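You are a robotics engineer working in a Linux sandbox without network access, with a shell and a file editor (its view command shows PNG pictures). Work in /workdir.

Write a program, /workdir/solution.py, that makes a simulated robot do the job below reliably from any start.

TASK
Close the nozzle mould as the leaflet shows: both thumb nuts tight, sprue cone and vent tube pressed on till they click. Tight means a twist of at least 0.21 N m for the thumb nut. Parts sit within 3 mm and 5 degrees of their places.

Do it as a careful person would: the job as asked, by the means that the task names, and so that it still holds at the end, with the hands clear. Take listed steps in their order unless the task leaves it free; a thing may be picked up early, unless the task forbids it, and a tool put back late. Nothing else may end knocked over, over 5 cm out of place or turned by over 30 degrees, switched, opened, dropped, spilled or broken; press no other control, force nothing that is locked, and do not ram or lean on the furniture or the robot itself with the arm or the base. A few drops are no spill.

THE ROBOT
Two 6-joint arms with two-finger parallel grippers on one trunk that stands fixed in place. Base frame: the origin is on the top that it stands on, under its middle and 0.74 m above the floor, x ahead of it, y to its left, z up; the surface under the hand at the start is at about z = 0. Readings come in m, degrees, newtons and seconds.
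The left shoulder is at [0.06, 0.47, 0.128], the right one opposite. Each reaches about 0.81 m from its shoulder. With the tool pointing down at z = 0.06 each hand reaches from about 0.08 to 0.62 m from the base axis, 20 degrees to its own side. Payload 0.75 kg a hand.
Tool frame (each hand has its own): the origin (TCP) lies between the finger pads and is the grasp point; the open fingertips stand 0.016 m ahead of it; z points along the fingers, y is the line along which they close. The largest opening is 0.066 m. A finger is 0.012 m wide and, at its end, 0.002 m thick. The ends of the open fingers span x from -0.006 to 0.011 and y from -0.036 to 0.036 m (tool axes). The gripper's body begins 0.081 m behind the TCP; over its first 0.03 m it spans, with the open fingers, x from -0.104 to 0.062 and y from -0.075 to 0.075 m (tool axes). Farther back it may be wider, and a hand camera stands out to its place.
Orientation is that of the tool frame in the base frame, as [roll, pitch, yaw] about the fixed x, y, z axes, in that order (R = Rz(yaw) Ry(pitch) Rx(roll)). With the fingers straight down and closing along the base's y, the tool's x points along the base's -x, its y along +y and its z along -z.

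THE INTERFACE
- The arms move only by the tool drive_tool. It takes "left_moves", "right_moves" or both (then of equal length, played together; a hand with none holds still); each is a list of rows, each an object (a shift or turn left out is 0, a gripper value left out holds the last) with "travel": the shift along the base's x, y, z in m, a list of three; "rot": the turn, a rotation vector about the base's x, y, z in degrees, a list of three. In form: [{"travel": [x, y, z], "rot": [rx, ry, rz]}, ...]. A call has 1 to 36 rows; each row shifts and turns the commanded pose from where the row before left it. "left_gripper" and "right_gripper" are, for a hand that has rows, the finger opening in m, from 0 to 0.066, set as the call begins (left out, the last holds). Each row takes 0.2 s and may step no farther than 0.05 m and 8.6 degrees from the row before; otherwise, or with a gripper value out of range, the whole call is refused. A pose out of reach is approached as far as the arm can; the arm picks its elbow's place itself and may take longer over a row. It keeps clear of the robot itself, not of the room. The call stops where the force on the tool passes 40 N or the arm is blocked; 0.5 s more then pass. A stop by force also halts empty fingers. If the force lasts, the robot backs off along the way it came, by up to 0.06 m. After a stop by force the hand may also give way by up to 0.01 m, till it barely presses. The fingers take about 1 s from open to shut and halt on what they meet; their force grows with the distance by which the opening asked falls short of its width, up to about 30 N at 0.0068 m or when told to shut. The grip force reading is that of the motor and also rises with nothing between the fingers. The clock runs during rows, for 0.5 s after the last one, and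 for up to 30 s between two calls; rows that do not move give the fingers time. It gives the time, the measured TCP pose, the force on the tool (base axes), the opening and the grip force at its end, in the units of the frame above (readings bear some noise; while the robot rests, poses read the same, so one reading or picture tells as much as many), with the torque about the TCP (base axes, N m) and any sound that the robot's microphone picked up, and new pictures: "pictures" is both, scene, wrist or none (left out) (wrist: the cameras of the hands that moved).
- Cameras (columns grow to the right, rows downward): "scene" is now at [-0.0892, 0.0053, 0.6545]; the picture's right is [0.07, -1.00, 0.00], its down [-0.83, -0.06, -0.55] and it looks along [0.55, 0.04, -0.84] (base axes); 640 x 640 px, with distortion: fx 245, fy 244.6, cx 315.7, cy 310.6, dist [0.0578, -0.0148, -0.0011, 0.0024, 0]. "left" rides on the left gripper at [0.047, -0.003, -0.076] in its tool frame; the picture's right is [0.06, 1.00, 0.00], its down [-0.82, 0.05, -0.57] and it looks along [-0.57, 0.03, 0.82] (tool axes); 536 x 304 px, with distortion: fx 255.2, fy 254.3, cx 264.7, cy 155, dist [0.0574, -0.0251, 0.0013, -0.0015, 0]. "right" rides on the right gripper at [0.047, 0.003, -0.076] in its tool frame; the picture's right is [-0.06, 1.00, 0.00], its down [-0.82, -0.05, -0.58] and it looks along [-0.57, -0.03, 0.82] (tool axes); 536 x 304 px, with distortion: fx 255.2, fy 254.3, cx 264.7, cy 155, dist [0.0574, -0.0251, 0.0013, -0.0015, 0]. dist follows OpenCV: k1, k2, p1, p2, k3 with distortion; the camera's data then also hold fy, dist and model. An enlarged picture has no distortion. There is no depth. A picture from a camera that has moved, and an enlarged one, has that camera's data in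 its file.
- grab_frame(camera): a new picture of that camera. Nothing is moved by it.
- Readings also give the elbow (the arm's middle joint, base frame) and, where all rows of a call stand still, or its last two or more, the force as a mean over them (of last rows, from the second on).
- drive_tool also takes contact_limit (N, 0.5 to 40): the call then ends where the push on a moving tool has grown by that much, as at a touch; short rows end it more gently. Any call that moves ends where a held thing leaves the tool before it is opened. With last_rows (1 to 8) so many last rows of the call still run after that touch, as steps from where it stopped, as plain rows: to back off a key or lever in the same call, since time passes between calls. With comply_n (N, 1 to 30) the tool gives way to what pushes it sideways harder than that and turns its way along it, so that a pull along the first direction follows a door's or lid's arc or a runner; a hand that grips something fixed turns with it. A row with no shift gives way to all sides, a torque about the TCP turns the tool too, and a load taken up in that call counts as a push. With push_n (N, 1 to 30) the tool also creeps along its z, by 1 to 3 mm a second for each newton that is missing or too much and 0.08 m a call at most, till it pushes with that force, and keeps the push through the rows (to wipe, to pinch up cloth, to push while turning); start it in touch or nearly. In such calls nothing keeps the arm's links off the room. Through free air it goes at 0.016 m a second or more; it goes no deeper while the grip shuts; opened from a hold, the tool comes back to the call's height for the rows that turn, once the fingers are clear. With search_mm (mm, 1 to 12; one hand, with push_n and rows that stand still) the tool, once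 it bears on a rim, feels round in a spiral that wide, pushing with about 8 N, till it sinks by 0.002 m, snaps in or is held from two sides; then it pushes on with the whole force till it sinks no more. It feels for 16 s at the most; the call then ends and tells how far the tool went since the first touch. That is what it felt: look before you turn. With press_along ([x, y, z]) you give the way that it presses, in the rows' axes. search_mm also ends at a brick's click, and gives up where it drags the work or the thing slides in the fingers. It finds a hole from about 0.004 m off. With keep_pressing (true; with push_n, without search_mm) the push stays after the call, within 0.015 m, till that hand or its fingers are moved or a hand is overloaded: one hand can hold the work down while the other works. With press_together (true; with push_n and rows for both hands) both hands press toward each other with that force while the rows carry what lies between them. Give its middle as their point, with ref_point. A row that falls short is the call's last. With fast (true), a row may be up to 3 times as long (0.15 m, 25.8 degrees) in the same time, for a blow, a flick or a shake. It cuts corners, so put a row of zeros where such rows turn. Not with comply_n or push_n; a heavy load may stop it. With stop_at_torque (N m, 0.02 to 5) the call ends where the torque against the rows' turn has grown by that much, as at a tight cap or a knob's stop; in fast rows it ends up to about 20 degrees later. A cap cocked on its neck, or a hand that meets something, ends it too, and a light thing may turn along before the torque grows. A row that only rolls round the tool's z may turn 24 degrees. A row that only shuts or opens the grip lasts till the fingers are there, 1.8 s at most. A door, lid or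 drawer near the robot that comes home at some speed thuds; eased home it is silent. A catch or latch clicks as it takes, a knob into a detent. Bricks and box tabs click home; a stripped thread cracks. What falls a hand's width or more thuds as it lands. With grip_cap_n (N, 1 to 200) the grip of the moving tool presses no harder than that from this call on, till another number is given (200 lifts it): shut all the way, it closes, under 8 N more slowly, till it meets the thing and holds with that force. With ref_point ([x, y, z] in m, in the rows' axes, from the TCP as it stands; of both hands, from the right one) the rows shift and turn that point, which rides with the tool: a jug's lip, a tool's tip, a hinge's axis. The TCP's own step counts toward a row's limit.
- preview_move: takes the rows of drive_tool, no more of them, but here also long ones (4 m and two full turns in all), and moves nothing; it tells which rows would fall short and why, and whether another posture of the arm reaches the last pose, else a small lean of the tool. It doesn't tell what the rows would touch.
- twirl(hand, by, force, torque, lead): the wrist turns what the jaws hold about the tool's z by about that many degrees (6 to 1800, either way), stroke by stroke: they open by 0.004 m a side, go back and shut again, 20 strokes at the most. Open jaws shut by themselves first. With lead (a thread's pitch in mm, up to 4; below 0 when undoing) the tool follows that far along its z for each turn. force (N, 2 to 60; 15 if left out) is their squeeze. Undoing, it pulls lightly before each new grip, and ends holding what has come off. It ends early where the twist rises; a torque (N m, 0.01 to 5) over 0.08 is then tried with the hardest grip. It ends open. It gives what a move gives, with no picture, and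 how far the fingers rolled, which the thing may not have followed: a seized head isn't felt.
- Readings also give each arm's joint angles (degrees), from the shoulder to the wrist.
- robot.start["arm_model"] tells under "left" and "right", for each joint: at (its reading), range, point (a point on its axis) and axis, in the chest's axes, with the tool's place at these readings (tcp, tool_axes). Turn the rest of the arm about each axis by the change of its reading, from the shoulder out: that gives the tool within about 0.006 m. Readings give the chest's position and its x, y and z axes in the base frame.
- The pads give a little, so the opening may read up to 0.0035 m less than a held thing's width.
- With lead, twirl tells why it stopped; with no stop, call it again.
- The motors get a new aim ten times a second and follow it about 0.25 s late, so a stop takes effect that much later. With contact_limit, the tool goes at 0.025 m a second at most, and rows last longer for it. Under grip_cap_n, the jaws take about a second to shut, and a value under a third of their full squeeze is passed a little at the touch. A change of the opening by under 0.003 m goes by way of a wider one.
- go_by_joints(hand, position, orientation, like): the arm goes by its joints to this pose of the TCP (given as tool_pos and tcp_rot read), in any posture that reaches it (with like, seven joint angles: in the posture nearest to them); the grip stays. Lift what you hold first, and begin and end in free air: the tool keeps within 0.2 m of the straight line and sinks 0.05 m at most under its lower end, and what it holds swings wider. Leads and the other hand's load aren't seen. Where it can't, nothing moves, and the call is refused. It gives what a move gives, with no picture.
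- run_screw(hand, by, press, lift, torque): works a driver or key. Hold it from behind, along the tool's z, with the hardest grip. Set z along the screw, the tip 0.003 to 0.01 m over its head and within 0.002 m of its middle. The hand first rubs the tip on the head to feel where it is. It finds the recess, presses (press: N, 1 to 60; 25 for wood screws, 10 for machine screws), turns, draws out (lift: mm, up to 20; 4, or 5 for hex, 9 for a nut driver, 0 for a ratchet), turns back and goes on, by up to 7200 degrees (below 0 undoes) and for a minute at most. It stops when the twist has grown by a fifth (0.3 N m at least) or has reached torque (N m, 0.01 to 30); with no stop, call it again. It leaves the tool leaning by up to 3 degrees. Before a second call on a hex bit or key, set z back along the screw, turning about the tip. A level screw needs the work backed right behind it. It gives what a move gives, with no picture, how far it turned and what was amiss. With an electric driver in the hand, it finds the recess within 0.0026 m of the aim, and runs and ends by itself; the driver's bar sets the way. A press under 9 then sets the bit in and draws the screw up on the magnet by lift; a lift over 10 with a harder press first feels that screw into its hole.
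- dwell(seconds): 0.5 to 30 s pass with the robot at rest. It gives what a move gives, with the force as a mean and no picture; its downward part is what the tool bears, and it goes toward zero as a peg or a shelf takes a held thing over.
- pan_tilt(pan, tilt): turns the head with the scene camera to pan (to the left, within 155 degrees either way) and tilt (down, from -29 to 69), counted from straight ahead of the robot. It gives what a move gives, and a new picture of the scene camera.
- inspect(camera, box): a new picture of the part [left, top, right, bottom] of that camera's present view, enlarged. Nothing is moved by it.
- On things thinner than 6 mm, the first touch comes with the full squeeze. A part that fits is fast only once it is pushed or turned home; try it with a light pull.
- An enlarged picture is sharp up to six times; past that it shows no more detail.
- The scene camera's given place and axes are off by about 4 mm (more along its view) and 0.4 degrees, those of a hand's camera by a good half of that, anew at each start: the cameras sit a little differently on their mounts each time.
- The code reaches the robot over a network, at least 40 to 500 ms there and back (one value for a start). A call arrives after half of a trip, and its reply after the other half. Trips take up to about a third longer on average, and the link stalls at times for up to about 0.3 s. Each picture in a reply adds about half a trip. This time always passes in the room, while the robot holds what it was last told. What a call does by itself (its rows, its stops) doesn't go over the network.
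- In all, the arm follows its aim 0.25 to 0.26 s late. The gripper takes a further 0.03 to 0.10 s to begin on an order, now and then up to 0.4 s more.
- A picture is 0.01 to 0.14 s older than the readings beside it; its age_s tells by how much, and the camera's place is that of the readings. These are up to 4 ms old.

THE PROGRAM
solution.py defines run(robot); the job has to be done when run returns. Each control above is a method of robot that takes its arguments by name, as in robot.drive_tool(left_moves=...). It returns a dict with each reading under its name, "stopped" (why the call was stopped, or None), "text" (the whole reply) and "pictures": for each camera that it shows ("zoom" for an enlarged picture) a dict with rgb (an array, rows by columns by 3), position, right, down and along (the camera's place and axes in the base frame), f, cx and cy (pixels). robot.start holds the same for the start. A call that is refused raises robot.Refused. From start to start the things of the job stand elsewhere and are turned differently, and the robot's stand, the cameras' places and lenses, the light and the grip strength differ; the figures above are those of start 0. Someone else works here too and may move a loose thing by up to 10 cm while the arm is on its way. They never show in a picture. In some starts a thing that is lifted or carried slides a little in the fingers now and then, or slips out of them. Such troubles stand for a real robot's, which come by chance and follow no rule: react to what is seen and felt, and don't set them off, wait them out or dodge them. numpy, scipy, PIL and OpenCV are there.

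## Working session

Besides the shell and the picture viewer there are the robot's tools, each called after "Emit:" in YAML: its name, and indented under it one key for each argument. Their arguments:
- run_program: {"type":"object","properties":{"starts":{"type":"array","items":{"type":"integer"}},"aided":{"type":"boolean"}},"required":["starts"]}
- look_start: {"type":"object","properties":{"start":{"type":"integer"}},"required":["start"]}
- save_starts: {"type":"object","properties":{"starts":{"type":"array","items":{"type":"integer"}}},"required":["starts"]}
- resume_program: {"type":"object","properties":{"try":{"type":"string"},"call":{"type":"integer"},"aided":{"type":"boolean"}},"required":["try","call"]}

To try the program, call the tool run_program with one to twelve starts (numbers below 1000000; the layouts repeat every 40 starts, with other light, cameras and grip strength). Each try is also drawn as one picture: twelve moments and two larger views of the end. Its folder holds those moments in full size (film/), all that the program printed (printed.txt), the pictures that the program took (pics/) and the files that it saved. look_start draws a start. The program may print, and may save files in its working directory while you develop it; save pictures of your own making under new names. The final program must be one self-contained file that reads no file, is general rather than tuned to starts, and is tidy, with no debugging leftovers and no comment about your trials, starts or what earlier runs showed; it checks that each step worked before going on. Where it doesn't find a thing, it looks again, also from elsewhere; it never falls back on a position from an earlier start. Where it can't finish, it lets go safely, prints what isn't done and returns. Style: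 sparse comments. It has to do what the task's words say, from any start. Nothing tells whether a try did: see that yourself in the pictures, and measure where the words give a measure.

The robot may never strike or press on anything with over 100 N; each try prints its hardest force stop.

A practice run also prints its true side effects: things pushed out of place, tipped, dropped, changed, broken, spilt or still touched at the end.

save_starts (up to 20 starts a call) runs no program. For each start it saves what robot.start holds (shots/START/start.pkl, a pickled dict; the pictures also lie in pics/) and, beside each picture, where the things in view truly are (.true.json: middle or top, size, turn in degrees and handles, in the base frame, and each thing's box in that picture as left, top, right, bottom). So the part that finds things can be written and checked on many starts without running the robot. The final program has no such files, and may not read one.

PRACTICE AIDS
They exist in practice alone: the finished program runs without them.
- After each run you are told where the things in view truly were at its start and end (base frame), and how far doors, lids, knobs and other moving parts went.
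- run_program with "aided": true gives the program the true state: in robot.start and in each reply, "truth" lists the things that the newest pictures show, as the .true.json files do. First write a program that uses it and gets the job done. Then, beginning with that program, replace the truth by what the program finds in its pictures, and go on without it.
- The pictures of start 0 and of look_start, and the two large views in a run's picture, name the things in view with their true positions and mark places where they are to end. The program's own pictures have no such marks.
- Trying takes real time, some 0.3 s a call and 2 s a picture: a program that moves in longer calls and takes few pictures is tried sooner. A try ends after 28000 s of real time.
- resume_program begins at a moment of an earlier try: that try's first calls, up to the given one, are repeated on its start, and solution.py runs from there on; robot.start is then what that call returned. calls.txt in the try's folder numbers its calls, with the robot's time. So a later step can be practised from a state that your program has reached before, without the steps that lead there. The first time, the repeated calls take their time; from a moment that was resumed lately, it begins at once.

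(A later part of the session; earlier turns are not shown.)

```bash
cd /workdir && ls && wc -l src/*.py && cat build.sh && cat src/a_head.py src/b_kin.py src/c_mesh.py src/d_parts.py
```

```text
__pycache__
build.sh
dev
mont.py
old
pics
runs
shots
solution.py
src
start0
states
   88 src/a_head.py
   56 src/b_kin.py
  125 src/c_mesh.py
  126 src/d_parts.py
  257 src/e_vis.py
  135 src/f_find.py
  241 src/g_arm.py
  252 src/h_bench.py
  230 src/i_handle.py
  288 src/j_job.py
 1798 total
cd /workdir; cat src/*.py dev/rec.py dev/hook.py > solution.py; for x in "$@"; do echo "$x" >> solution.py; done; python3 -m py_compile solution.py
"""Closes the nozzle mould: core, halves, clips, lid, thumb nuts, sprue cone, vent tube."""
from functools import cached_property

import cv2
import numpy as np
from scipy.spatial import ConvexHull

MM = 1e-3
DEG = np.pi / 180
X, Y, Z = np.eye(3)


# ---------------------------------------------------------------- poses

def rot(v):
    return cv2.Rodrigues(np.asarray(v, float))[0]


def rotvec(R):
    v = np.array([R[2, 1] - R[1, 2], R[0, 2] - R[2, 0], R[1, 0] - R[0, 1]]) / 2
    s, c = np.linalg.norm(v), (np.trace(R[:3, :3]) - 1) / 2
    if c < -0.99:
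        return cv2.Rodrigues(np.ascontiguousarray(R[:3, :3]))[0].ravel()
    return v if s < 1e-9 else v / s * np.arctan2(s, c)


def euler(degrees):
    roll, pitch, yaw = np.array(degrees) * DEG
    return rot(Z * yaw) @ rot(Y * pitch) @ rot(X * roll)


def pose(p=(0, 0, 0), R=None):
    T = np.eye(4)
    T[:3, 3] = p
    if R is not None:
        T[:3, :3] = R
    return T


def upright(x, y, z=0.0, yaw=0.0):
    return pose((x, y, z), rot(Z * yaw))


def inv(T):
    return pose(-T[:3, :3].T @ T[:3, 3], T[:3, :3].T)


def apply(T, p):
    return np.asarray(p, float) @ T[:3, :3].T + T[:3, 3]


def nudged(T, d):
    return pose(T[:3, 3] + d[:3], rot(d[3:]) @ T[:3, :3])


def shifted(T, v):
    return pose(T[:3, 3] + v, T[:3, :3])


def gap(A, B):
    """The shift and turn that lead from pose B to pose A."""
    return np.concatenate([A[:3, 3] - B[:3, 3], rotvec(A[:3, :3] @ B[:3, :3].T)])


def yaw_of(T):
    return np.arctan2(T[1, 0] - T[0, 1], T[0, 0] + T[1, 1])


def tilt_of(T):
    return np.arccos(np.clip(T[2, 2], -1, 1))


def wrap(a, period=2 * np.pi):
    return (a + period / 2) % period - period / 2


def norm(v):
    return np.linalg.norm(v, axis=-1)


def unit(v):
    v = np.asarray(v, float)
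    return v / np.maximum(norm(v), 1e-12)[..., None]


def pointing_down(heading):
    """Tool axes with the fingers down and the hand camera looking along the heading."""
    return rot(Z * heading) @ np.diag([-1.0, 1.0, -1.0])


# ---------------------------------------------------------------- kinematics

class Linkage:
    """Waist, shoulder, elbow and a spherical wrist; all angles are zero with the arm straight up."""

    def __init__(self, model, chest):
        use = [0, 1, 3, 4, 5, 6]
        point = np.array(model["point"])[use] + chest
        axis = np.array(model["axis"])[use]
        tcp = np.array(model["tcp"]) + chest
        R = np.array(model["tool_axes"]).T
        self.shoulder = point[1]
        self.upper, self.fore, self.hand = norm(point[2] - point[1]), norm(point[4] - point[2]), norm(tcp - point[4])
        self.limits = np.tile([-np.pi, np.pi], (6, 1))
        q = self.solve(pose(tcp, R), margin=0)
        self.sign = np.sign((self.frames(q)[1] * axis).sum(1))
        self.zero = q - self.sign * np.array(model["at"])[use] * DEG
        self.limits = np.sort(self.zero[:, None] + self.sign[:, None] * np.array(model["range"])[use] * DEG)

    def frames(self, q):
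        """Points on the joint axes, the axes, and the tool's pose."""
        R0 = rot(Z * q[0])
        R1 = R0 @ rot(Y * q[1])
        R2 = R1 @ rot(Y * q[2])
        R3 = R2 @ rot(Z * q[3])
        R4 = R3 @ rot(Y * q[4])
        elbow = self.shoulder + R1[:, 2] * self.upper
        wrist = elbow + R2[:, 2] * self.fore
        points = np.array([self.shoulder, self.shoulder, elbow, wrist, wrist, wrist])
        axes = np.array([Z, R0[:, 1], R0[:, 1], R2[:, 2], R3[:, 1], R4[:, 2]])
        return points, axes, pose(wrist + R4[:, 2] * self.hand, R4 @ rot(Z * q[5]))

    def tool(self, q):
        return self.frames(q)[2]

    def jacobian(self, q):
        points, axes, T = self.frames(q)
        return np.vstack([np.cross(axes, T[:3, 3] - points).T, axes.T])

    def solve(self, T, margin=3 * DEG):
        """Elbow-up joint angles for a tool pose, or None."""
        w = T[:3, 3] - T[:3, 2] * self.hand - self.shoulder
        c = (w @ w - self.upper ** 2 - self.fore ** 2) / (2 * self.upper * self.fore)
        if abs(c) > 1:
            return None
        waist, elbow = np.arctan2(w[1], w[0]), np.arccos(c)
        shoulder = (np.arctan2(np.hypot(w[0], w[1]), w[2])
                    - np.arctan2(self.fore * np.sin(elbow), self.upper + self.fore * c))
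        M = (rot(Z * waist) @ rot(Y * (shoulder + elbow))).T @ T[:3, :3]
        q = np.array([waist, shoulder, elbow, np.arctan2(M[1, 2], M[0, 2]),
                      np.arccos(np.clip(M[2, 2], -1, 1)), np.arctan2(M[2, 1], -M[2, 0])])
        if np.any(q < self.limits[:, 0] + margin) or np.any(q > self.limits[:, 1] - margin):
            return None
        return q


# ---------------------------------------------------------------- meshes

def ears(outline):
    """Triangles that fill a counter-clockwise outline."""
    def area(a, b, c):
        return (b[0] - a[0]) * (c[..., 1] - a[1]) - (b[1] - a[1]) * (c[..., 0] - a[0])

    left, out = list(range(len(outline))), []
    while len(left) > 3:
        for k in range(len(left)):
            ear = [left[k - 2], left[k - 1], left[k]]
            a, b, c = outline[ear]
            rest = outline[[i for i in left if i not in ear]]
            inside = np.minimum(np.minimum(area(a, b, rest), area(b, c, rest)), area(c, a, rest)) >= 0
            if area(a, b, c) > 0 and not inside.any():
                break
        out.append(ear)
        left.remove(ear[1])
    return np.array(out + [left])


def loft(levels, hollow=False, creases=True):
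    """Triangles and edges of a stack of (outline, height) in mm; a hollow stack closes on itself."""
    rings = np.array([np.c_[o, np.full(len(o), z)] for o, z in levels]) * MM
    a = rings if hollow else rings[:-1]
    d = np.roll(rings, -1, 0) if hollow else rings[1:]
    b, c = np.roll(a, -1, 1), np.roll(d, -1, 1)
    tris = [np.stack([a, b, c], 2).reshape(-1, 3, 3), np.stack([a, c, d], 2).reshape(-1, 3, 3)]
    faces = np.concatenate([unit(np.cross(c - a, d - b)), (a + b + c + d) / 4], 2)
    if hollow:
        below, above = np.roll(faces, 1, 0), faces
    else:
        fill = ears(rings[len(rings) // 2])
        tris += [rings[0][fill[:, ::-1]], rings[-1][fill]]
        foot, top = (np.tile(np.r_[n, r.mean(0)], (1, len(r), 1)) for n, r in ((-Z, rings[0]), (Z, rings[-1])))
        below, above = np.concatenate([foot, faces]), np.concatenate([faces, top])
    ends = np.concatenate([np.stack([a, d], 2), np.stack([rings, np.roll(rings, -1, 1)], 2)]).reshape(-1, 2, 3)
    sides = np.concatenate([np.stack([np.roll(faces, 1, 1), faces], 2), np.stack([below, above], 2)]).reshape(-1, 2, 6)
    sharp = ((sides[:, 0, :3] * sides[:, 1, :3]).sum(1) < np.cos(33 * DEG)) & creases
    return np.concatenate(tris), ends, sides[..., :3], sides[..., 3:], sharp


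def mark(outline, z):
    """The rim of a hole in a level face."""
    p = np.c_[outline, np.full(len(outline), z)] * MM
    ends = np.stack([p, np.roll(p, -1, 0)], 1)
    return (np.zeros((0, 3, 3)), ends, np.tile(Z if z else -Z, (len(p), 2, 1)),
            np.tile(p.mean(0), (len(p), 2, 1)), np.ones(len(p), bool))


def rect(x0, x1, y0, y1, inset=0.0):
    (x0, x1), (y0, y1) = np.sort([x0, x1]) + [inset, -inset], np.sort([y0, y1]) + [inset, -inset]
    return np.array([[x0, y0], [x1, y0], [x1, y1], [x0, y1]], float)


def oval(a, b, power=2.0, n=32, x=0.0):
    t = np.arange(n) * 2 * np.pi / n
    p = np.c_[np.cos(t), np.sin(t)].round(12)
    return np.sign(p) * np.abs(p) ** (2 / power) * [a, b] + [x, 0]


def block(x0, x1, y0, y1, profile, **kw):
    return loft([(rect(x0, x1, y0, y1, inset), z) for inset, z in profile], **kw)


def lathe(profile, x=0.0, n=32, **kw):
    return loft([(oval(r, r, n=n, x=x), z) for r, z in profile], **kw)


def rounded(z0, z1, r):
    steps = [(r * (1 - np.sin(t)), r * (1 - np.cos(t))) for t in np.linspace(0, np.pi / 2, 4)]
    return [(i, z0 + h) for i, h in steps] + [(i, z1 - h) for i, h in steps[::-1]]


class Shape:
    def __init__(self, *pieces):
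        self.tris, self.ends, self.normals, self.beside, self.sharp = (np.concatenate(x) for x in zip(*pieces))
        self.boxes = np.array([[p[0].min((0, 1)), p[0].max((0, 1))] for p in pieces if len(p[0])])
        corners = np.unique(self.tris.reshape(-1, 3), axis=0)
        self.hull = corners[ConvexHull(corners).vertices]
        self.low, self.high = corners.min(0), corners.max(0)
        self.middle = (self.low + self.high) / 2
        self.radius = norm(corners - self.middle).max()

    @cached_property
    def dots(self):
        """Points spread over the surface."""
        mix = np.array([[i, j, 16 - i - j] for i in range(17) for j in range(17 - i)]) / 16
        points = (mix @ self.tris).reshape(-1, 3)
        first = np.unique((points / max(self.radius / 6, 5 * MM)).round(), axis=0, return_index=True)[1]
        return np.vstack([self.hull, points[first]])


class Body:
    def __init__(self, shape, T=None, colour=None):
        self.shape, self.T, self.colour = shape, T, colour

    def at(self, T):
        return Body(self.shape, T, self.colour)

    @property
    def middle(self):
        return apply(self.T, self.shape.middle)

    @property
    def hull(self):
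        return apply(self.T, self.shape.hull)

    def distance(self, points):
        p = apply(inv(self.T), points)[:, None]
        out = np.maximum(self.shape.boxes[:, 0] - p, p - self.shape.boxes[:, 1])
        return (norm(np.maximum(out, 0)) + np.minimum(out.max(2), 0)).min(1)


def clearance(movers, others, most=0.04):
    """The least distance between two groups of bodies, counted up to a limit."""
    for mover in movers:
        middle = mover.middle
        for other in others:
            if (norm(middle - other.middle) < mover.shape.radius + other.shape.radius + most
                    and other.distance([middle])[0] < mover.shape.radius + most):
                most = min(most, other.distance(apply(mover.T, mover.shape.dots)).min())
    return most


# ---------------------------------------------------------------- the parts, in mm

DECK, STUD, STUD_TOP, SPRUE, VENT = 14.0, 78.5, 96.2, -20.0, 26.0
THREAD, LEAD = 7.5 * MM, 1.25 * MM / (2 * np.pi)


def plate_shape():
    pieces = [block(-104.25, 104.25, -54.05, 54.05, [(-0.1, 2), (0, DECK)]),
              block(-15, 15, -5, 5, [(0, DECK), (0, 27.5), (1.4, 29.1)])]
    fence = [(0, DECK), (0, 20.5), (1.4, 22.1)]
    for s in (1, -1):
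        pieces.append(lathe([(4, DECK), (4, STUD_TOP - 1.6), (3, STUD_TOP)], x=s * STUD, n=24))
        pieces.append(block(-54, 54, s * 30.65, s * 38, fence))
        pieces += [block(e * 46.6, e * 54, s * 20, s * 30.65, fence) for e in (1, -1)]
    return Shape(*pieces)


def half_shape():
    outline = np.vstack([[[46, 0], [46, 30], [-46, 30], [-46, 0]], oval(33.9, 17.8, 2.8, 40)[20::-1]])
    flanges = [loft([(rect(s * 46, s * 64, 0, t), z) for t, z in ((9, 0), (9, 48), (6, 54))]) for s in (1, -1)]
    shape = Shape(loft([(outline, 0), (outline, 56)]),
                  block(-6.7, 6.7, 27, 53.5, rounded(14.2, 53.8, 0.7), creases=False), *flanges)
    seams = (norm(np.abs(shape.ends[..., :2]) - [46 * MM, 0]) < 1e-6).all(1)
    shape.normals[seams] = 0
    return shape


def clip_shape():
    side = np.array([[11.5, 15.65], [-11.5, 15.65], [-11.5, 9.6], [4.45, 9.6]])
    return Shape(loft([(np.vstack([side, side[::-1] * [1, -1]]), z) for z in (0, 44)]))


def spigots():
    return [lathe([(r, 10), (r, 18.6), (r - 0.9, 20), (bore, 20), (bore, 10)], x=x, n=24, hollow=True)
            for x, r, bore in ((SPRUE, 6.85, 4.77), (VENT, 4.35, 2.22))]


def lid_shape():
    holes = [mark(oval(4.85, 4.85, x=x), z) for x in (STUD, -STUD) for z in (0, 10)]
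    return Shape(block(-94.9, 94.9, -24.95, 24.95, [(0, 0), (0, 10)]), *spigots(), *holes)


def nut_shape():
    corners = oval(15, 15, n=10)
    head = (corners[:, None] + (np.roll(corners, -1, 0) - corners)[:, None] * np.arange(3)[:, None] / 3).reshape(-1, 2)
    collar, bore = oval(8, 8, n=30), oval(4.24, 4.24, n=30)
    return Shape(loft([(collar, 0), (collar, 5), (head, 5), (head, 16), (bore, 16), (bore, 0)], hollow=True))


def leaflet_shape():
    shape = Shape(loft([(rect(-210, 210, -96, 96), 0), (rect(-210, 210, 42, 46), 265)]))
    shape.boxes = np.array([[[-210, -100 + 0.52 * z, z], [210, 96, z + 19]] for z in range(0, 265, 19)]) * MM
    return shape


SHAPES = {
    "plate": plate_shape(), "half": half_shape(), "clip": clip_shape(), "lid": lid_shape(), "nut": nut_shape(),
    "core": Shape(loft([(oval(29, 13.05, 2.85, 48), 0), (oval(26, 10.05, 2.85, 48), 50)])),
    "cone": Shape(lathe([(12.05, 0), (12.05, 12), (21.05, 28), (21.05, 38), (18.87, 38), (18.87, 30), (5, 14.8),
                         (5, 12), (7.2, 12), (7.2, 0)], hollow=True)),
    "tube": Shape(lathe([(7.82, 0), (7.82, 40), (4.72, 40), (4.72, 0)], hollow=True)),
    "spigots": Shape(*spigots()),
    "leaflet": leaflet_shape(),
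}
PAINT = {"core": "green", "half": "orange", "clip": "blue", "nut": "yellow", "tube": "red"}


def finger_shapes(side):
    def piece(*levels):
        return Shape(loft([(rect(x0, x1, side * y0, side * y1), z) for x0, x1, y0, y1, z in levels]))

    return (piece((-18, 17.47, 4.46, 21.5, -29), (-1.77, 8.2, 0, 1.8, 16.7)),
            piece((-26, 18, 9, 30, -81), (-30, 25, 7, 30, -55), (-25, 27, 6.2, 29, -47), (-22, 24, 5.5, 28, -40),
                  (-19.5, 18.8, 4.8, 24, -33), (-17.8, 17.3, 4.5, 21.3, -28.5)))


FINGERS = {side: finger_shapes(side) for side in (1, -1)}
PALM = Shape(*[block(x0, x1, -y, y, [(0, z0), (0, z1)]) for x0, x1, y, z0, z1 in (
    (-38, 28, 75, -114, -81), (28, 66, 12, -96, -71), (-104, -38, 24, -150, -81), (-38, 28, 33, -225, -114))])
LIMB = Shape(block(-30, 30, -35, 35, [(0, -20), (0, 325)]))
MAST = [Body(Shape(lathe([(50, 0), (50, 12)], n=12), lathe([(36, 12), (36, 45)], n=12)), np.eye(4)),
        Body(Shape(lathe([(22, 0), (22, 500)], n=12)), pose(R=rot(-Y * 10 * DEG)))]
FOOT = Shape(lathe([(110, 0), (110, 10)], n=12), lathe([(75, 10), (75, 150)], n=12))

# the turn after which a part looks the same
PERIOD = {"plate": 180, "core": 180, "nut": 36, "cone": 1, "tube": 1}
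# the sides that a fallen part may lie on, grouped by the number of turns that stand it up
SIDES = {"core": [[(0, 1, 0.06), (1, 0, 0.06)], [Z]],
         "half": [[-Y, (0, 0.517, -0.856)], [Z, (0.85, -0.53, 0), (-0.85, -0.53, 0)],
                  [(0.513, 0.858, 0), (-0.513, 0.858, 0)], [Y]],
         "clip": [[X, -X, Y, -Y]], "lid": [[X], [Z]], "nut": [[X, Y], [Z]],
         "cone": [[(0.952, 0, -0.306), X], [Z]], "tube": [[X]]}


def swing(a, b):
    """The least turn that takes one direction to another."""
    axis = np.cross(a, b)
    return rot((unit(axis) if norm(axis) > 1e-9 else X) * np.arctan2(norm(axis), np.dot(a, b)))


class Part(Body):
    def __init__(self, kind):
        super().__init__(SHAPES[kind], None, PAINT.get(kind))
        self.kind, self.period = kind, PERIOD.get(kind, 360) * DEG
        self.round = self.period < 40 * DEG
        self.seat = None
        middle = pose(self.shape.middle)
        flips = [middle @ pose(R=rot(X * a)) @ inv(middle) for a in (0, np.pi)[:1 + (kind in ("clip", "tube"))]]
        self.twins = np.array([flip @ upright(0, 0, 0, yaw) for flip in flips
                               for yaw in np.arange(0, 359 * DEG, max(self.period, 15 * DEG))])
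        self.rests = [(turns, self.landed(pose(R=swing(down, -Z)) @ inv(middle)))
                      for turns, sides in enumerate([[-Z]] + SIDES.get(kind, [])) for down in sides]

    def landed(self, T):
        return shifted(T, -Z * apply(T, self.shape.hull)[:, 2].min())

    def nearest_rest(self, T):
        """The angle from a pose to the nearest way of lying, the turns that stand this up, and its pose."""
        if self.period < 2 * DEG and abs(T[2, 2]) < 0.9:
            T = T @ upright(0, 0, 0, np.arctan2(-T[2, 1], -T[2, 0]))
        cosine, turns, V, rest = max(((V[2, :3] @ rest[2, :3], turns, V, rest) for V in T @ self.twins
                                      for turns, rest in self.rests), key=lambda s: round(s[0], 9))
        R = swing(V[:3, :3] @ rest[2, :3], Z) @ V[:3, :3]
        return np.arccos(min(cosine, 1)), turns, self.landed(pose(apply(V, self.shape.middle), R) @ pose(-self.shape.middle))
```

```bash
cd /workdir && cat src/e_vis.py src/f_find.py
```

```text
# ---------------------------------------------------------------- vision

# middle and half width of the hue in degrees, least saturation
COLOURS = {"orange": (21, 11, 0.45), "yellow": (46, 15, 0.33), "red": (358, 12, 0.35),
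           "green": (152, 22, 0.23), "blue": (217, 16, 0.35)}


def tint(rgb, colour):
    """How well pixels fit a colour, from 0 to 1; without a colour all fit."""
    if colour is None:
        return np.ones(rgb.shape[:2], np.float32)
    h, s, v = np.moveaxis(cv2.cvtColor(rgb, cv2.COLOR_RGB2HSV), -1, 0)
    hue, width, least = COLOURS[colour]
    return (np.clip((width - np.abs(wrap(h - hue, 360))) / 4 + 0.5, 0, 1)
            * np.clip((s - least) / 0.1 + 0.5, 0, 1) * np.clip((s * v - 6) / 6, 0, 1))


def camera_pose(picture):
    u, _, v = np.linalg.svd(np.array([picture["right"], picture["down"], picture["along"]]).T)
    return pose(picture["position"], u @ v)


class View:
    """A picture without distortion, the pose it was taken from, and what of the robot stands in it."""

    def __init__(self, picture, T=None, screens=()):
        self.f, self.c = picture["f"], np.array([picture["cx"], picture["cy"]], float) - 0.5
        self.T = camera_pose(picture) if T is None else T
        self.riders = [body.at(inv(self.T) @ body.T) for body in screens]
        rgb = np.asarray(picture["rgb"], np.float32)
        if "dist" in picture:
            lens, plain = (np.array([[self.f, 0, self.c[0]], [0, fy, self.c[1]], [0, 0, 1]])
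                           for fy in (picture["fy"], self.f))
            maps = cv2.initUndistortRectifyMap(lens, np.array(picture["dist"], float), None, plain,
                                               rgb.shape[1::-1], cv2.CV_32FC1)
            rgb = cv2.remap(rgb, *maps, cv2.INTER_LINEAR, borderMode=cv2.BORDER_REPLICATE)
        self.rgb = cv2.GaussianBlur(rgb, (0, 0), 0.5 if "dist" in picture else 0.8)
        self.size = np.array(self.rgb.shape[1::-1])
        self.levels = {}

    def level(self, colour, blur):
        if (colour, blur) not in self.levels:
            level = tint(self.rgb, colour) if colour else np.log(self.rgb.mean(2) + 15)
            self.levels[colour, blur] = cv2.GaussianBlur(level.astype(np.float32), (0, 0), blur)
        return self.levels[colour, blur]

    @property
    def screens(self):
        return [body.at(self.T @ body.T) for body in self.riders]

    def project(self, p):
        v = apply(inv(self.T), p)
        return v[..., :2] / np.maximum(v[..., 2:], 1e-3) * self.f + self.c

    def ray(self, uv):
        uv = (np.asarray(uv, float) - self.c) / self.f
        return np.concatenate([uv, np.ones_like(uv[..., :1])], -1) @ self.T[:3, :3].T

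    def on_level(self, uv, z):
        d = self.ray(uv)
        return self.T[:3, 3] + d * (z - self.T[2, 3]) / np.minimum(d[..., 2:], -1e-3)

    def shows(self, uv, margin=3):
        return np.all((uv > margin) & (uv < self.size - 1 - margin), -1)

    def sample(self, uv, image=None):
        return cv2.remap(self.rgb if image is None else image, uv.astype(np.float32), None,
                         cv2.INTER_LINEAR, borderMode=cv2.BORDER_REPLICATE)

    def hidden(self, points, bodies, slack=0.6 * MM):
        eye = self.T[:3, 3]
        rays = points - eye
        far = norm(rays)
        out = np.zeros(len(points), bool)
        for body in bodies:
            near = np.flatnonzero(~out & (norm(np.cross(rays, body.middle - eye)) < body.shape.radius * far))
            if not len(near):
                continue
            a, b, c = np.moveaxis(apply(body.T, body.shape.tris) - eye, 1, 0)
            dual = np.stack([np.cross(b, c), np.cross(c, a), np.cross(a, b)])
            volume = (dual[0] * a).sum(1)
            front = volume < -1e-14
            w = (dual[:, front] / volume[front, None]) @ rays[near].T
            out[near] = ((w.min(0) >= 0) & (w.sum(0) > 1 + slack / far[near])).any(0)
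        return out

    def silhouette(self, bodies):
        mask = np.zeros(self.rgb.shape[:2], np.uint8)
        for body in bodies:
            tris = apply(body.T, body.shape.tris)
            uv = self.project(tris[((tris - self.T[:3, 3]) @ self.T[:3, 2]).min(1) > 5 * MM])
            for tri in (np.clip(uv, -2e4, 2e4) * 16).round().astype(np.int32):
                cv2.fillConvexPoly(mask, tri, 1, shift=4)
        return mask


class Trace:
    """Points along the edges that a body shows in a view, and the steps in the picture near them."""

    def __init__(self, view, body, others=(), spacing=4.0, most=500):
        self.view, self.body = view, body
        shape = body.shape
        eye = apply(inv(body.T), view.T[:3, 3])
        facing = (shape.normals * (eye - shape.ends.mean(1))[:, None]).sum(2) > 0
        rim = facing[:, 0] != facing[:, 1]
        edge = np.flatnonzero(rim | (shape.sharp & facing.all(1)))
        ends = apply(body.T, shape.ends[edge])
        ahead = ((ends - view.T[:3, 3]) @ view.T[:3, 2]).min(1) > 0.01
        edge, uv = edge[ahead], view.project(ends[ahead])
        length = np.minimum(norm(uv[:, 1] - uv[:, 0]), 1500)
        total = np.r_[0, np.cumsum(length)]
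        at = np.arange(spacing / 2, total[-1], spacing)
        k = np.searchsorted(total, at) - 1
        edge, share = edge[k], ((at - total[k]) / length[k])[:, None]
        local = shape.ends[edge, 0] * (1 - share) + shape.ends[edge, 1] * share
        across = unit(uv[k, 1] - uv[k, 0]) @ [[0, -1], [1, 0]]
        uv = view.project(apply(body.T, local))
        proud = apply(body.T, local + unit(shape.normals[edge].sum(1)) * 0.1 * MM)
        across *= np.where(((view.project(proud) - uv) * across).sum(1) < 0, -1, 1)[:, None]
        widths = np.abs(((view.project(apply(body.T, shape.beside[edge])) - uv[:, None]) * across[:, None]).sum(2))
        keep = np.flatnonzero(view.shows(uv) & (rim[edge] | (widths.min(1) > 1.2)))
        keep = keep[~view.hidden(proud[keep], [body] + [b for b in others if b is not body] + view.screens)]
        keep = keep[::len(keep) // most + 1]
        self.edge, self.share = edge[keep], share[keep]
        self.local, self.across, self.uv, self.rim = local[keep], across[keep], uv[keep], rim[edge[keep]]

    def search(self, reach, lax=0.0):
        reach = int(np.ceil(reach)) + 3
        steps = np.arange(-reach, reach + 1)
        uv = self.uv[:, None] + steps[:, None] * self.across[:, None]
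        along = (self.across @ [[0, 1], [-1, 0]])[:, None] * 1.5
        rgb = (self.view.sample(uv - along) + self.view.sample(uv) + self.view.sample(uv + along)) / 3
        own = tint(rgb, self.body.colour)
        if self.body.colour:
            own = np.maximum(own, np.clip((rgb.max(2) - 235) / 30, lax, 0.5))
        slope = norm(rgb[:, 2:] - rgb[:, :-2]) / 2
        before, here, after = slope[:, 1:-3], slope[:, 2:-2], slope[:, 3:-1]
        peak = (here > before) & (here >= after) & self.view.shows(uv[:, 3:-3], 2)
        self.offset = steps[3:-3] + np.where(peak, (after - before) / np.maximum(4 * here - 2 * before - 2 * after, 1e-6), 0)
        inner, outer = own[:, 1:-5], own[:, 6:]
        fits = np.where(self.rim[:, None], inner, np.maximum(inner, outer))
        if self.body.colour:
            fits = fits * np.where(self.rim[:, None], 1 - 0.7 * outer, 0.1 + 0.5 * np.minimum(inner, outer))
        self.worth = peak * fits * np.clip((here - 1.5) / (here + 4), 0, 1)

    def match(self, sigma):
        """Distance in pixels from each point to its likeliest step, and the weight of that match."""
        moved = ((self.view.project(apply(self.body.T, self.local)) - self.uv) * self.across).sum(1)
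        miss = self.offset - moved[:, None]
        weight = self.worth / (1 + (miss / sigma) ** 2 / 3) ** 2
        pick = np.arange(len(miss)), weight.argmax(1)
        return miss[pick], weight[pick]

    def pull(self):
        """The points, and how many pixels across its edge each goes per metre."""
        p = apply(self.body.T, self.local)
        v = apply(inv(self.view.T), p)
        g = np.c_[self.across, -(self.across * v[:, :2]).sum(1) / v[:, 2]] * self.view.f / v[:, 2:]
        return p, g @ self.view.T[:3, :3].T


def spread(shift, turn):
    """Covariance of a pose from its deviations in mm and degrees."""
    return np.diag(np.r_[np.ones(3) * shift * MM, np.ones(3) * turn * DEG] ** 2)


class Fit:
    """Moves the free bodies and views, each held by a prior covariance, till edges and pictures agree."""

    def __init__(self, pairs, free, others=(), reach=12.0, lax=0.0):
        self.things = list(free)
        prior = [thing.T.copy() for thing in self.things]
        n = 6 * len(prior)
        stiff = np.zeros((n, n))
        for i, thing in enumerate(self.things):
            stiff[6 * i:6 * i + 6, 6 * i:6 * i + 6] = np.linalg.inv(free[thing])
        others = list(dict.fromkeys(list(others) + [body for _, body in pairs]))
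        self.H = stiff
        sigmas = [s for s in (16, 8, 4, 2, 1) if s <= reach / 2] + [0.6]
        for sigma in sigmas:
            self.traces = [t for t in (Trace(view, body, others) for view, body in pairs) if len(t.uv) > 3]
            for trace in self.traces:
                trace.search(2.5 * sigma + 1, lax)
            for _ in range(4 if n else 0):
                H = stiff.copy()
                g = stiff @ np.concatenate([gap(T, thing.T) for T, thing in zip(prior, self.things)])
                for trace in self.traces:
                    miss, weight = trace.match(sigma)
                    J = self.jacobian(trace)
                    weighted = J.T * weight / max(sigma, 1.0) ** 2
                    H += weighted @ J
                    g += weighted @ miss
                step = np.linalg.solve(H, g)
                for i, thing in enumerate(self.things):
                    thing.T = nudged(thing.T, step[6 * i:6 * i + 6])
                self.H = H

    def jacobian(self, trace):
        p, g = trace.pull()
        J = np.zeros((len(p), 6 * len(self.things)))
        for i, thing in enumerate(self.things):
            sign = (thing is trace.body) - (thing is trace.view)
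            if sign:
                J[:, 6 * i:6 * i + 6] = sign * np.c_[g, np.cross(p - thing.T[:3, 3], g)]
        return J

    def cov(self, thing):
        i = 6 * self.things.index(thing)
        return np.linalg.inv(self.H)[i:i + 6, i:i + 6]

    def support(self, body=None, creases=False):
        """How many outline points lie on a step of the picture, and their share."""
        hits = [np.zeros(0, bool)]
        for t in self.traces:
            if body in (None, t.body):
                miss, weight = t.match(1.0)
                hit = (np.abs(miss) < 1.0) & (weight > 0.03)
                hits.append(hit if creases else hit[t.rim])
        hits = np.concatenate(hits)
        return int(hits.sum()), hits.sum() / max(len(hits), 1)

    def merit(self, body):
        count, share = self.support(body, creases=True)
        return share * count / (count + 12)


def best_shift(view, bodies, others, reach):
    """The shift in pixels that lays the bodies' edges best on those of the picture, and its score."""
    step = max(1.0, reach / 14)
    grid = np.arange(-reach, reach + step / 2, step)
    shifts = np.stack(np.meshgrid(grid, grid), -1).reshape(-1, 2)
    score, count = np.zeros(len(shifts)), 1
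    for body in bodies:
        t = Trace(view, body, others, spacing=max(4.0, 2 * step), most=250)
        if len(t.uv) < 4:
            continue
        level = view.level(body.colour, 0.6 * step)
        uv, across = t.uv[:, None] + shifts, t.across[:, None] * (step + 0.5)
        drop = (view.sample(uv - across, level) - view.sample(uv + across, level)) * view.shows(uv)
        score += drop[t.rim].sum(0) if body.colour else np.minimum(np.abs(drop), 0.4).sum(0) * 2
        count += t.rim.sum() if body.colour else len(t.uv)
    best = np.argmax(score * (1 - 0.1 * (norm(shifts) / reach) ** 2) - 1e-6 * norm(shifts))
    return shifts[best], score[best] / np.sqrt(count)


def aim_view(view, bodies, others, reach, rolls=(0,)):
    """Turns a view whose direction is doubtful towards the bodies' edges."""
    def aimed(T, reach):
        view.T = T
        uv = np.clip(view.project(bodies[0].middle), 0, view.size)
        shift, score = best_shift(view, bodies, others, reach)
        return nudged(T, np.r_[0, 0, 0, np.cross(unit(view.ray(uv + shift)), unit(view.ray(uv)))]), score

    starts = [nudged(view.T, np.r_[0, 0, 0, 0, 0, roll * DEG]) for roll in rolls]
    view.T = max((aimed(aimed(T, reach)[0], reach / 2) for T in starts), key=lambda s: s[1])[0]


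# ---------------------------------------------------------------- finding things

def on_table(shift, turn):
    return spread([shift, shift, 0.05], [0.02, 0.02, turn])


def within_reach(p):
    return (p[..., 0] > -0.08) & (p[..., 0] < 0.76) & (p[..., 1] > -0.56) & (p[..., 1] < 0.72)


def patches(view, part, known):
    """Where the picture has the part's colour and no known thing explains it: mask, valid pixels, patches."""
    ground = view.on_level(np.stack(np.meshgrid(*map(np.arange, view.size)), -1), 0.0)
    free = within_reach(ground) & (view.silhouette(view.screens) == 0)
    rivals = [b for b in known if part.colour in (None, b.colour) or b.kind == "leaflet"]
    rivals += [Body(SHAPES["spigots"], b.T) for b in known if b.kind == "lid"]
    free &= cv2.dilate(view.silhouette(rivals), np.ones((5, 5), np.uint8)) == 0
    if part.colour or not free.any():
        mask = tint(view.rgb, part.colour) * free
    else:
        grey = view.rgb.min(2)
        table = np.median(grey[free])
        table = np.clip(cv2.medianBlur(grey.astype(np.uint8), 101), 0.8 * table, 1.25 * table)
        mask = np.clip((grey / table - 1.2) / 0.25, 0, 1) * free
    solid = cv2.morphologyEx((mask > 0.4).astype(np.uint8), cv2.MORPH_CLOSE, np.ones((3, 3), np.uint8))
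    _, _, boxes, centres = cv2.connectedComponentsWithStats(solid)
    found = []
    for k in 1 + np.argsort(-boxes[1:, 4])[:12]:
        seed = view.on_level(centres[k], min(part.shape.middle[2], 0.025))
        scale = view.f / ((seed - view.T[:3, 3]) @ view.T[:3, 2])
        if boxes[k, 4] > 0.1 * np.prod((part.shape.high - part.shape.low)[:2]) * scale ** 2:
            found.append((seed, boxes[k]))
    return mask, free.astype(np.float32), found


def sightings(view, part, known):
    """Rough poses of a part standing on the table, the likeliest first."""
    mask, free, seeds = patches(view, part, known)
    found = []
    for seed, box in seeds:
        yaws = np.arange(0, part.period, (5 if part.colour is None else 10) * DEG)
        if part.kind == "leaflet":
            yaws = np.arange(-120, -59, 4) * DEG
        for _ in range(2):
            score, T = max((overlap(view, part, seed, yaw, mask, free, box) for yaw in yaws), key=lambda s: s[0])
            seed, yaws = apply(T, part.shape.middle), yaw_of(T) + np.arange(-6, 7, 2) * DEG
        found.append((score, T))
    return [T for score, T in sorted(found, key=lambda s: -s[0]) if score > 0.15]


def overlap(view, part, seed, yaw, mask, free, box):
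    """Slides the part's silhouette over a patch of the mask; gives the best agreement and its pose."""
    T = upright(seed[0], seed[1], 0, yaw) @ pose(-part.shape.middle * [1, 1, 0])
    shadow = view.silhouette([part.at(T)])
    halo = cv2.dilate(shadow, np.ones((7, 7), np.uint8))
    x, y, w, h = cv2.boundingRect(halo)
    if not w:
        return 0.0, T
    inside, ring = (m[y:y + h, x:x + w].astype(np.float32) for m in (shadow, halo - shadow))
    corner = np.array([box[0] - w, box[1] - h])
    mask, free = (cv2.warpAffine(m.astype(np.float32), np.c_[np.eye(2), -corner], (int(box[2]) + 2 * w, int(box[3]) + 2 * h))
                  for m in (mask, free))
    hit, seen, spill = (cv2.matchTemplate(a, b, cv2.TM_CCORR) for a, b in ((mask, inside), (free, inside), (mask, ring)))
    score = hit / (0.8 * seen + 0.2 * inside.sum()) - spill / max(ring.sum(), 1)
    _, best, _, place = cv2.minMaxLoc(score)
    p = np.r_[seed[:2], min(part.shape.middle[2], 0.02)]
    return best, shifted(T, view.on_level(view.project(p) + corner + place - [x, y], p[2]) - p)


def turned(body, degrees):
    middle = pose(body.shape.middle)
    return body.at(body.T @ middle @ upright(0, 0, 0, degrees * DEG) @ inv(middle))


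def brass_share(view, lid):
    rgb = view.rgb[view.silhouette([Body(SHAPES["spigots"], lid.T)]) > 0]
    return np.sum(rgb[:, 0] > 1.5 * rgb[:, 2]) / max(len(rgb), 1)


def settle(view, part, T, others, reach=16):
    """Fits a part that stands near pose T, also turned; gives the share of its edges that are seen and the pose."""
    turns = {"clip": range(0, 360, 30), "half": (0, 180), "nut": (0, 12, 24), "core": (0, 20, -20)}
    tries = []
    for turn in turns.get(part.kind, (0,)):
        body = turned(part.at(T), turn)
        uv = view.project(body.middle) + best_shift(view, [body], others, reach)[0]
        body.T = shifted(body.T, view.on_level(uv, body.middle[2]) - body.middle)
        count, share = Fit([(view, body)], {body: spread(4, [0.3, 0.3, 10])}, others, reach).support(creases=True)
        tries.append((share * min(count / 20, 1), body))
    share, body = max(tries, key=lambda s: s[0])
    if part.kind == "lid":
        body = max(body, turned(body, 180), key=lambda b: brass_share(view, b))
        share *= brass_share(view, body) > 0.4
    middle = view.on_level(view.project(body.middle), part.shape.middle[2])
    return share, upright(*middle, yaw_of(body.T)) @ pose(-part.shape.middle)


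def along_ray(view, part, R, uv, others):
    """The part in this attitude behind a pixel, as far from the camera as the table and other things allow."""
    T = part.landed(pose(R=R) @ pose(-part.shape.middle))
    body = part.at(shifted(T, view.on_level(uv, apply(T, part.shape.middle)[2]) * [1, 1, 0]))
    for _ in range(40):
        if clearance([body], others, 0.0) > -0.003:
            break
        body.T = shifted(body.T, -unit(view.ray(uv)) * 0.003)
    return body


def attitudes(part, askew):
    if askew:
        turns = np.random.default_rng(0).normal(size=(300 if part.round else 800, 4))
        return [rot(unit(q[:3]) * 2 * np.arctan2(norm(q[:3]), q[3])) for q in turns]
    return [rot(Z * yaw) @ rest[:3, :3] for _, rest in part.rests
            for yaw in np.arange(0, part.period if abs(rest[2, 2]) > 0.99 else 2 * np.pi, 12 * DEG)]


def guesses(view, part, seeds, others, askew):
    """Poses of a fallen part near the seeds, with the merit of each."""
    rough = []
    for seed in seeds:
        uv = view.project(seed)
        reach = round(max(0.018, 0.4 * part.shape.radius) * view.f / norm(seeds[0] - view.T[:3, 3]))
        for R in attitudes(part, askew):
            shift, score = best_shift(view, [along_ray(view, part, R, uv, others)], others, reach)
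            rough.append((score, R, uv + shift))
    found, tried = [], []
    for _, R, uv in sorted(rough, key=lambda s: -s[0]):
        if len(tried) < 24 and sum(R[2] @ up > 0.99 for up in tried) < 5:
            tried.append(R[2])
            body = along_ray(view, part, R, uv, others)
            fit = Fit([(view, body)], {body: spread(3, 15 if askew else [4, 4, 10])}, others, 24, 0.1)
            found.append((fit.merit(body), along_ray(view, part, body.T[:3, :3], view.project(body.middle), others)))
    return sorted(found, key=lambda s: -s[0])
```

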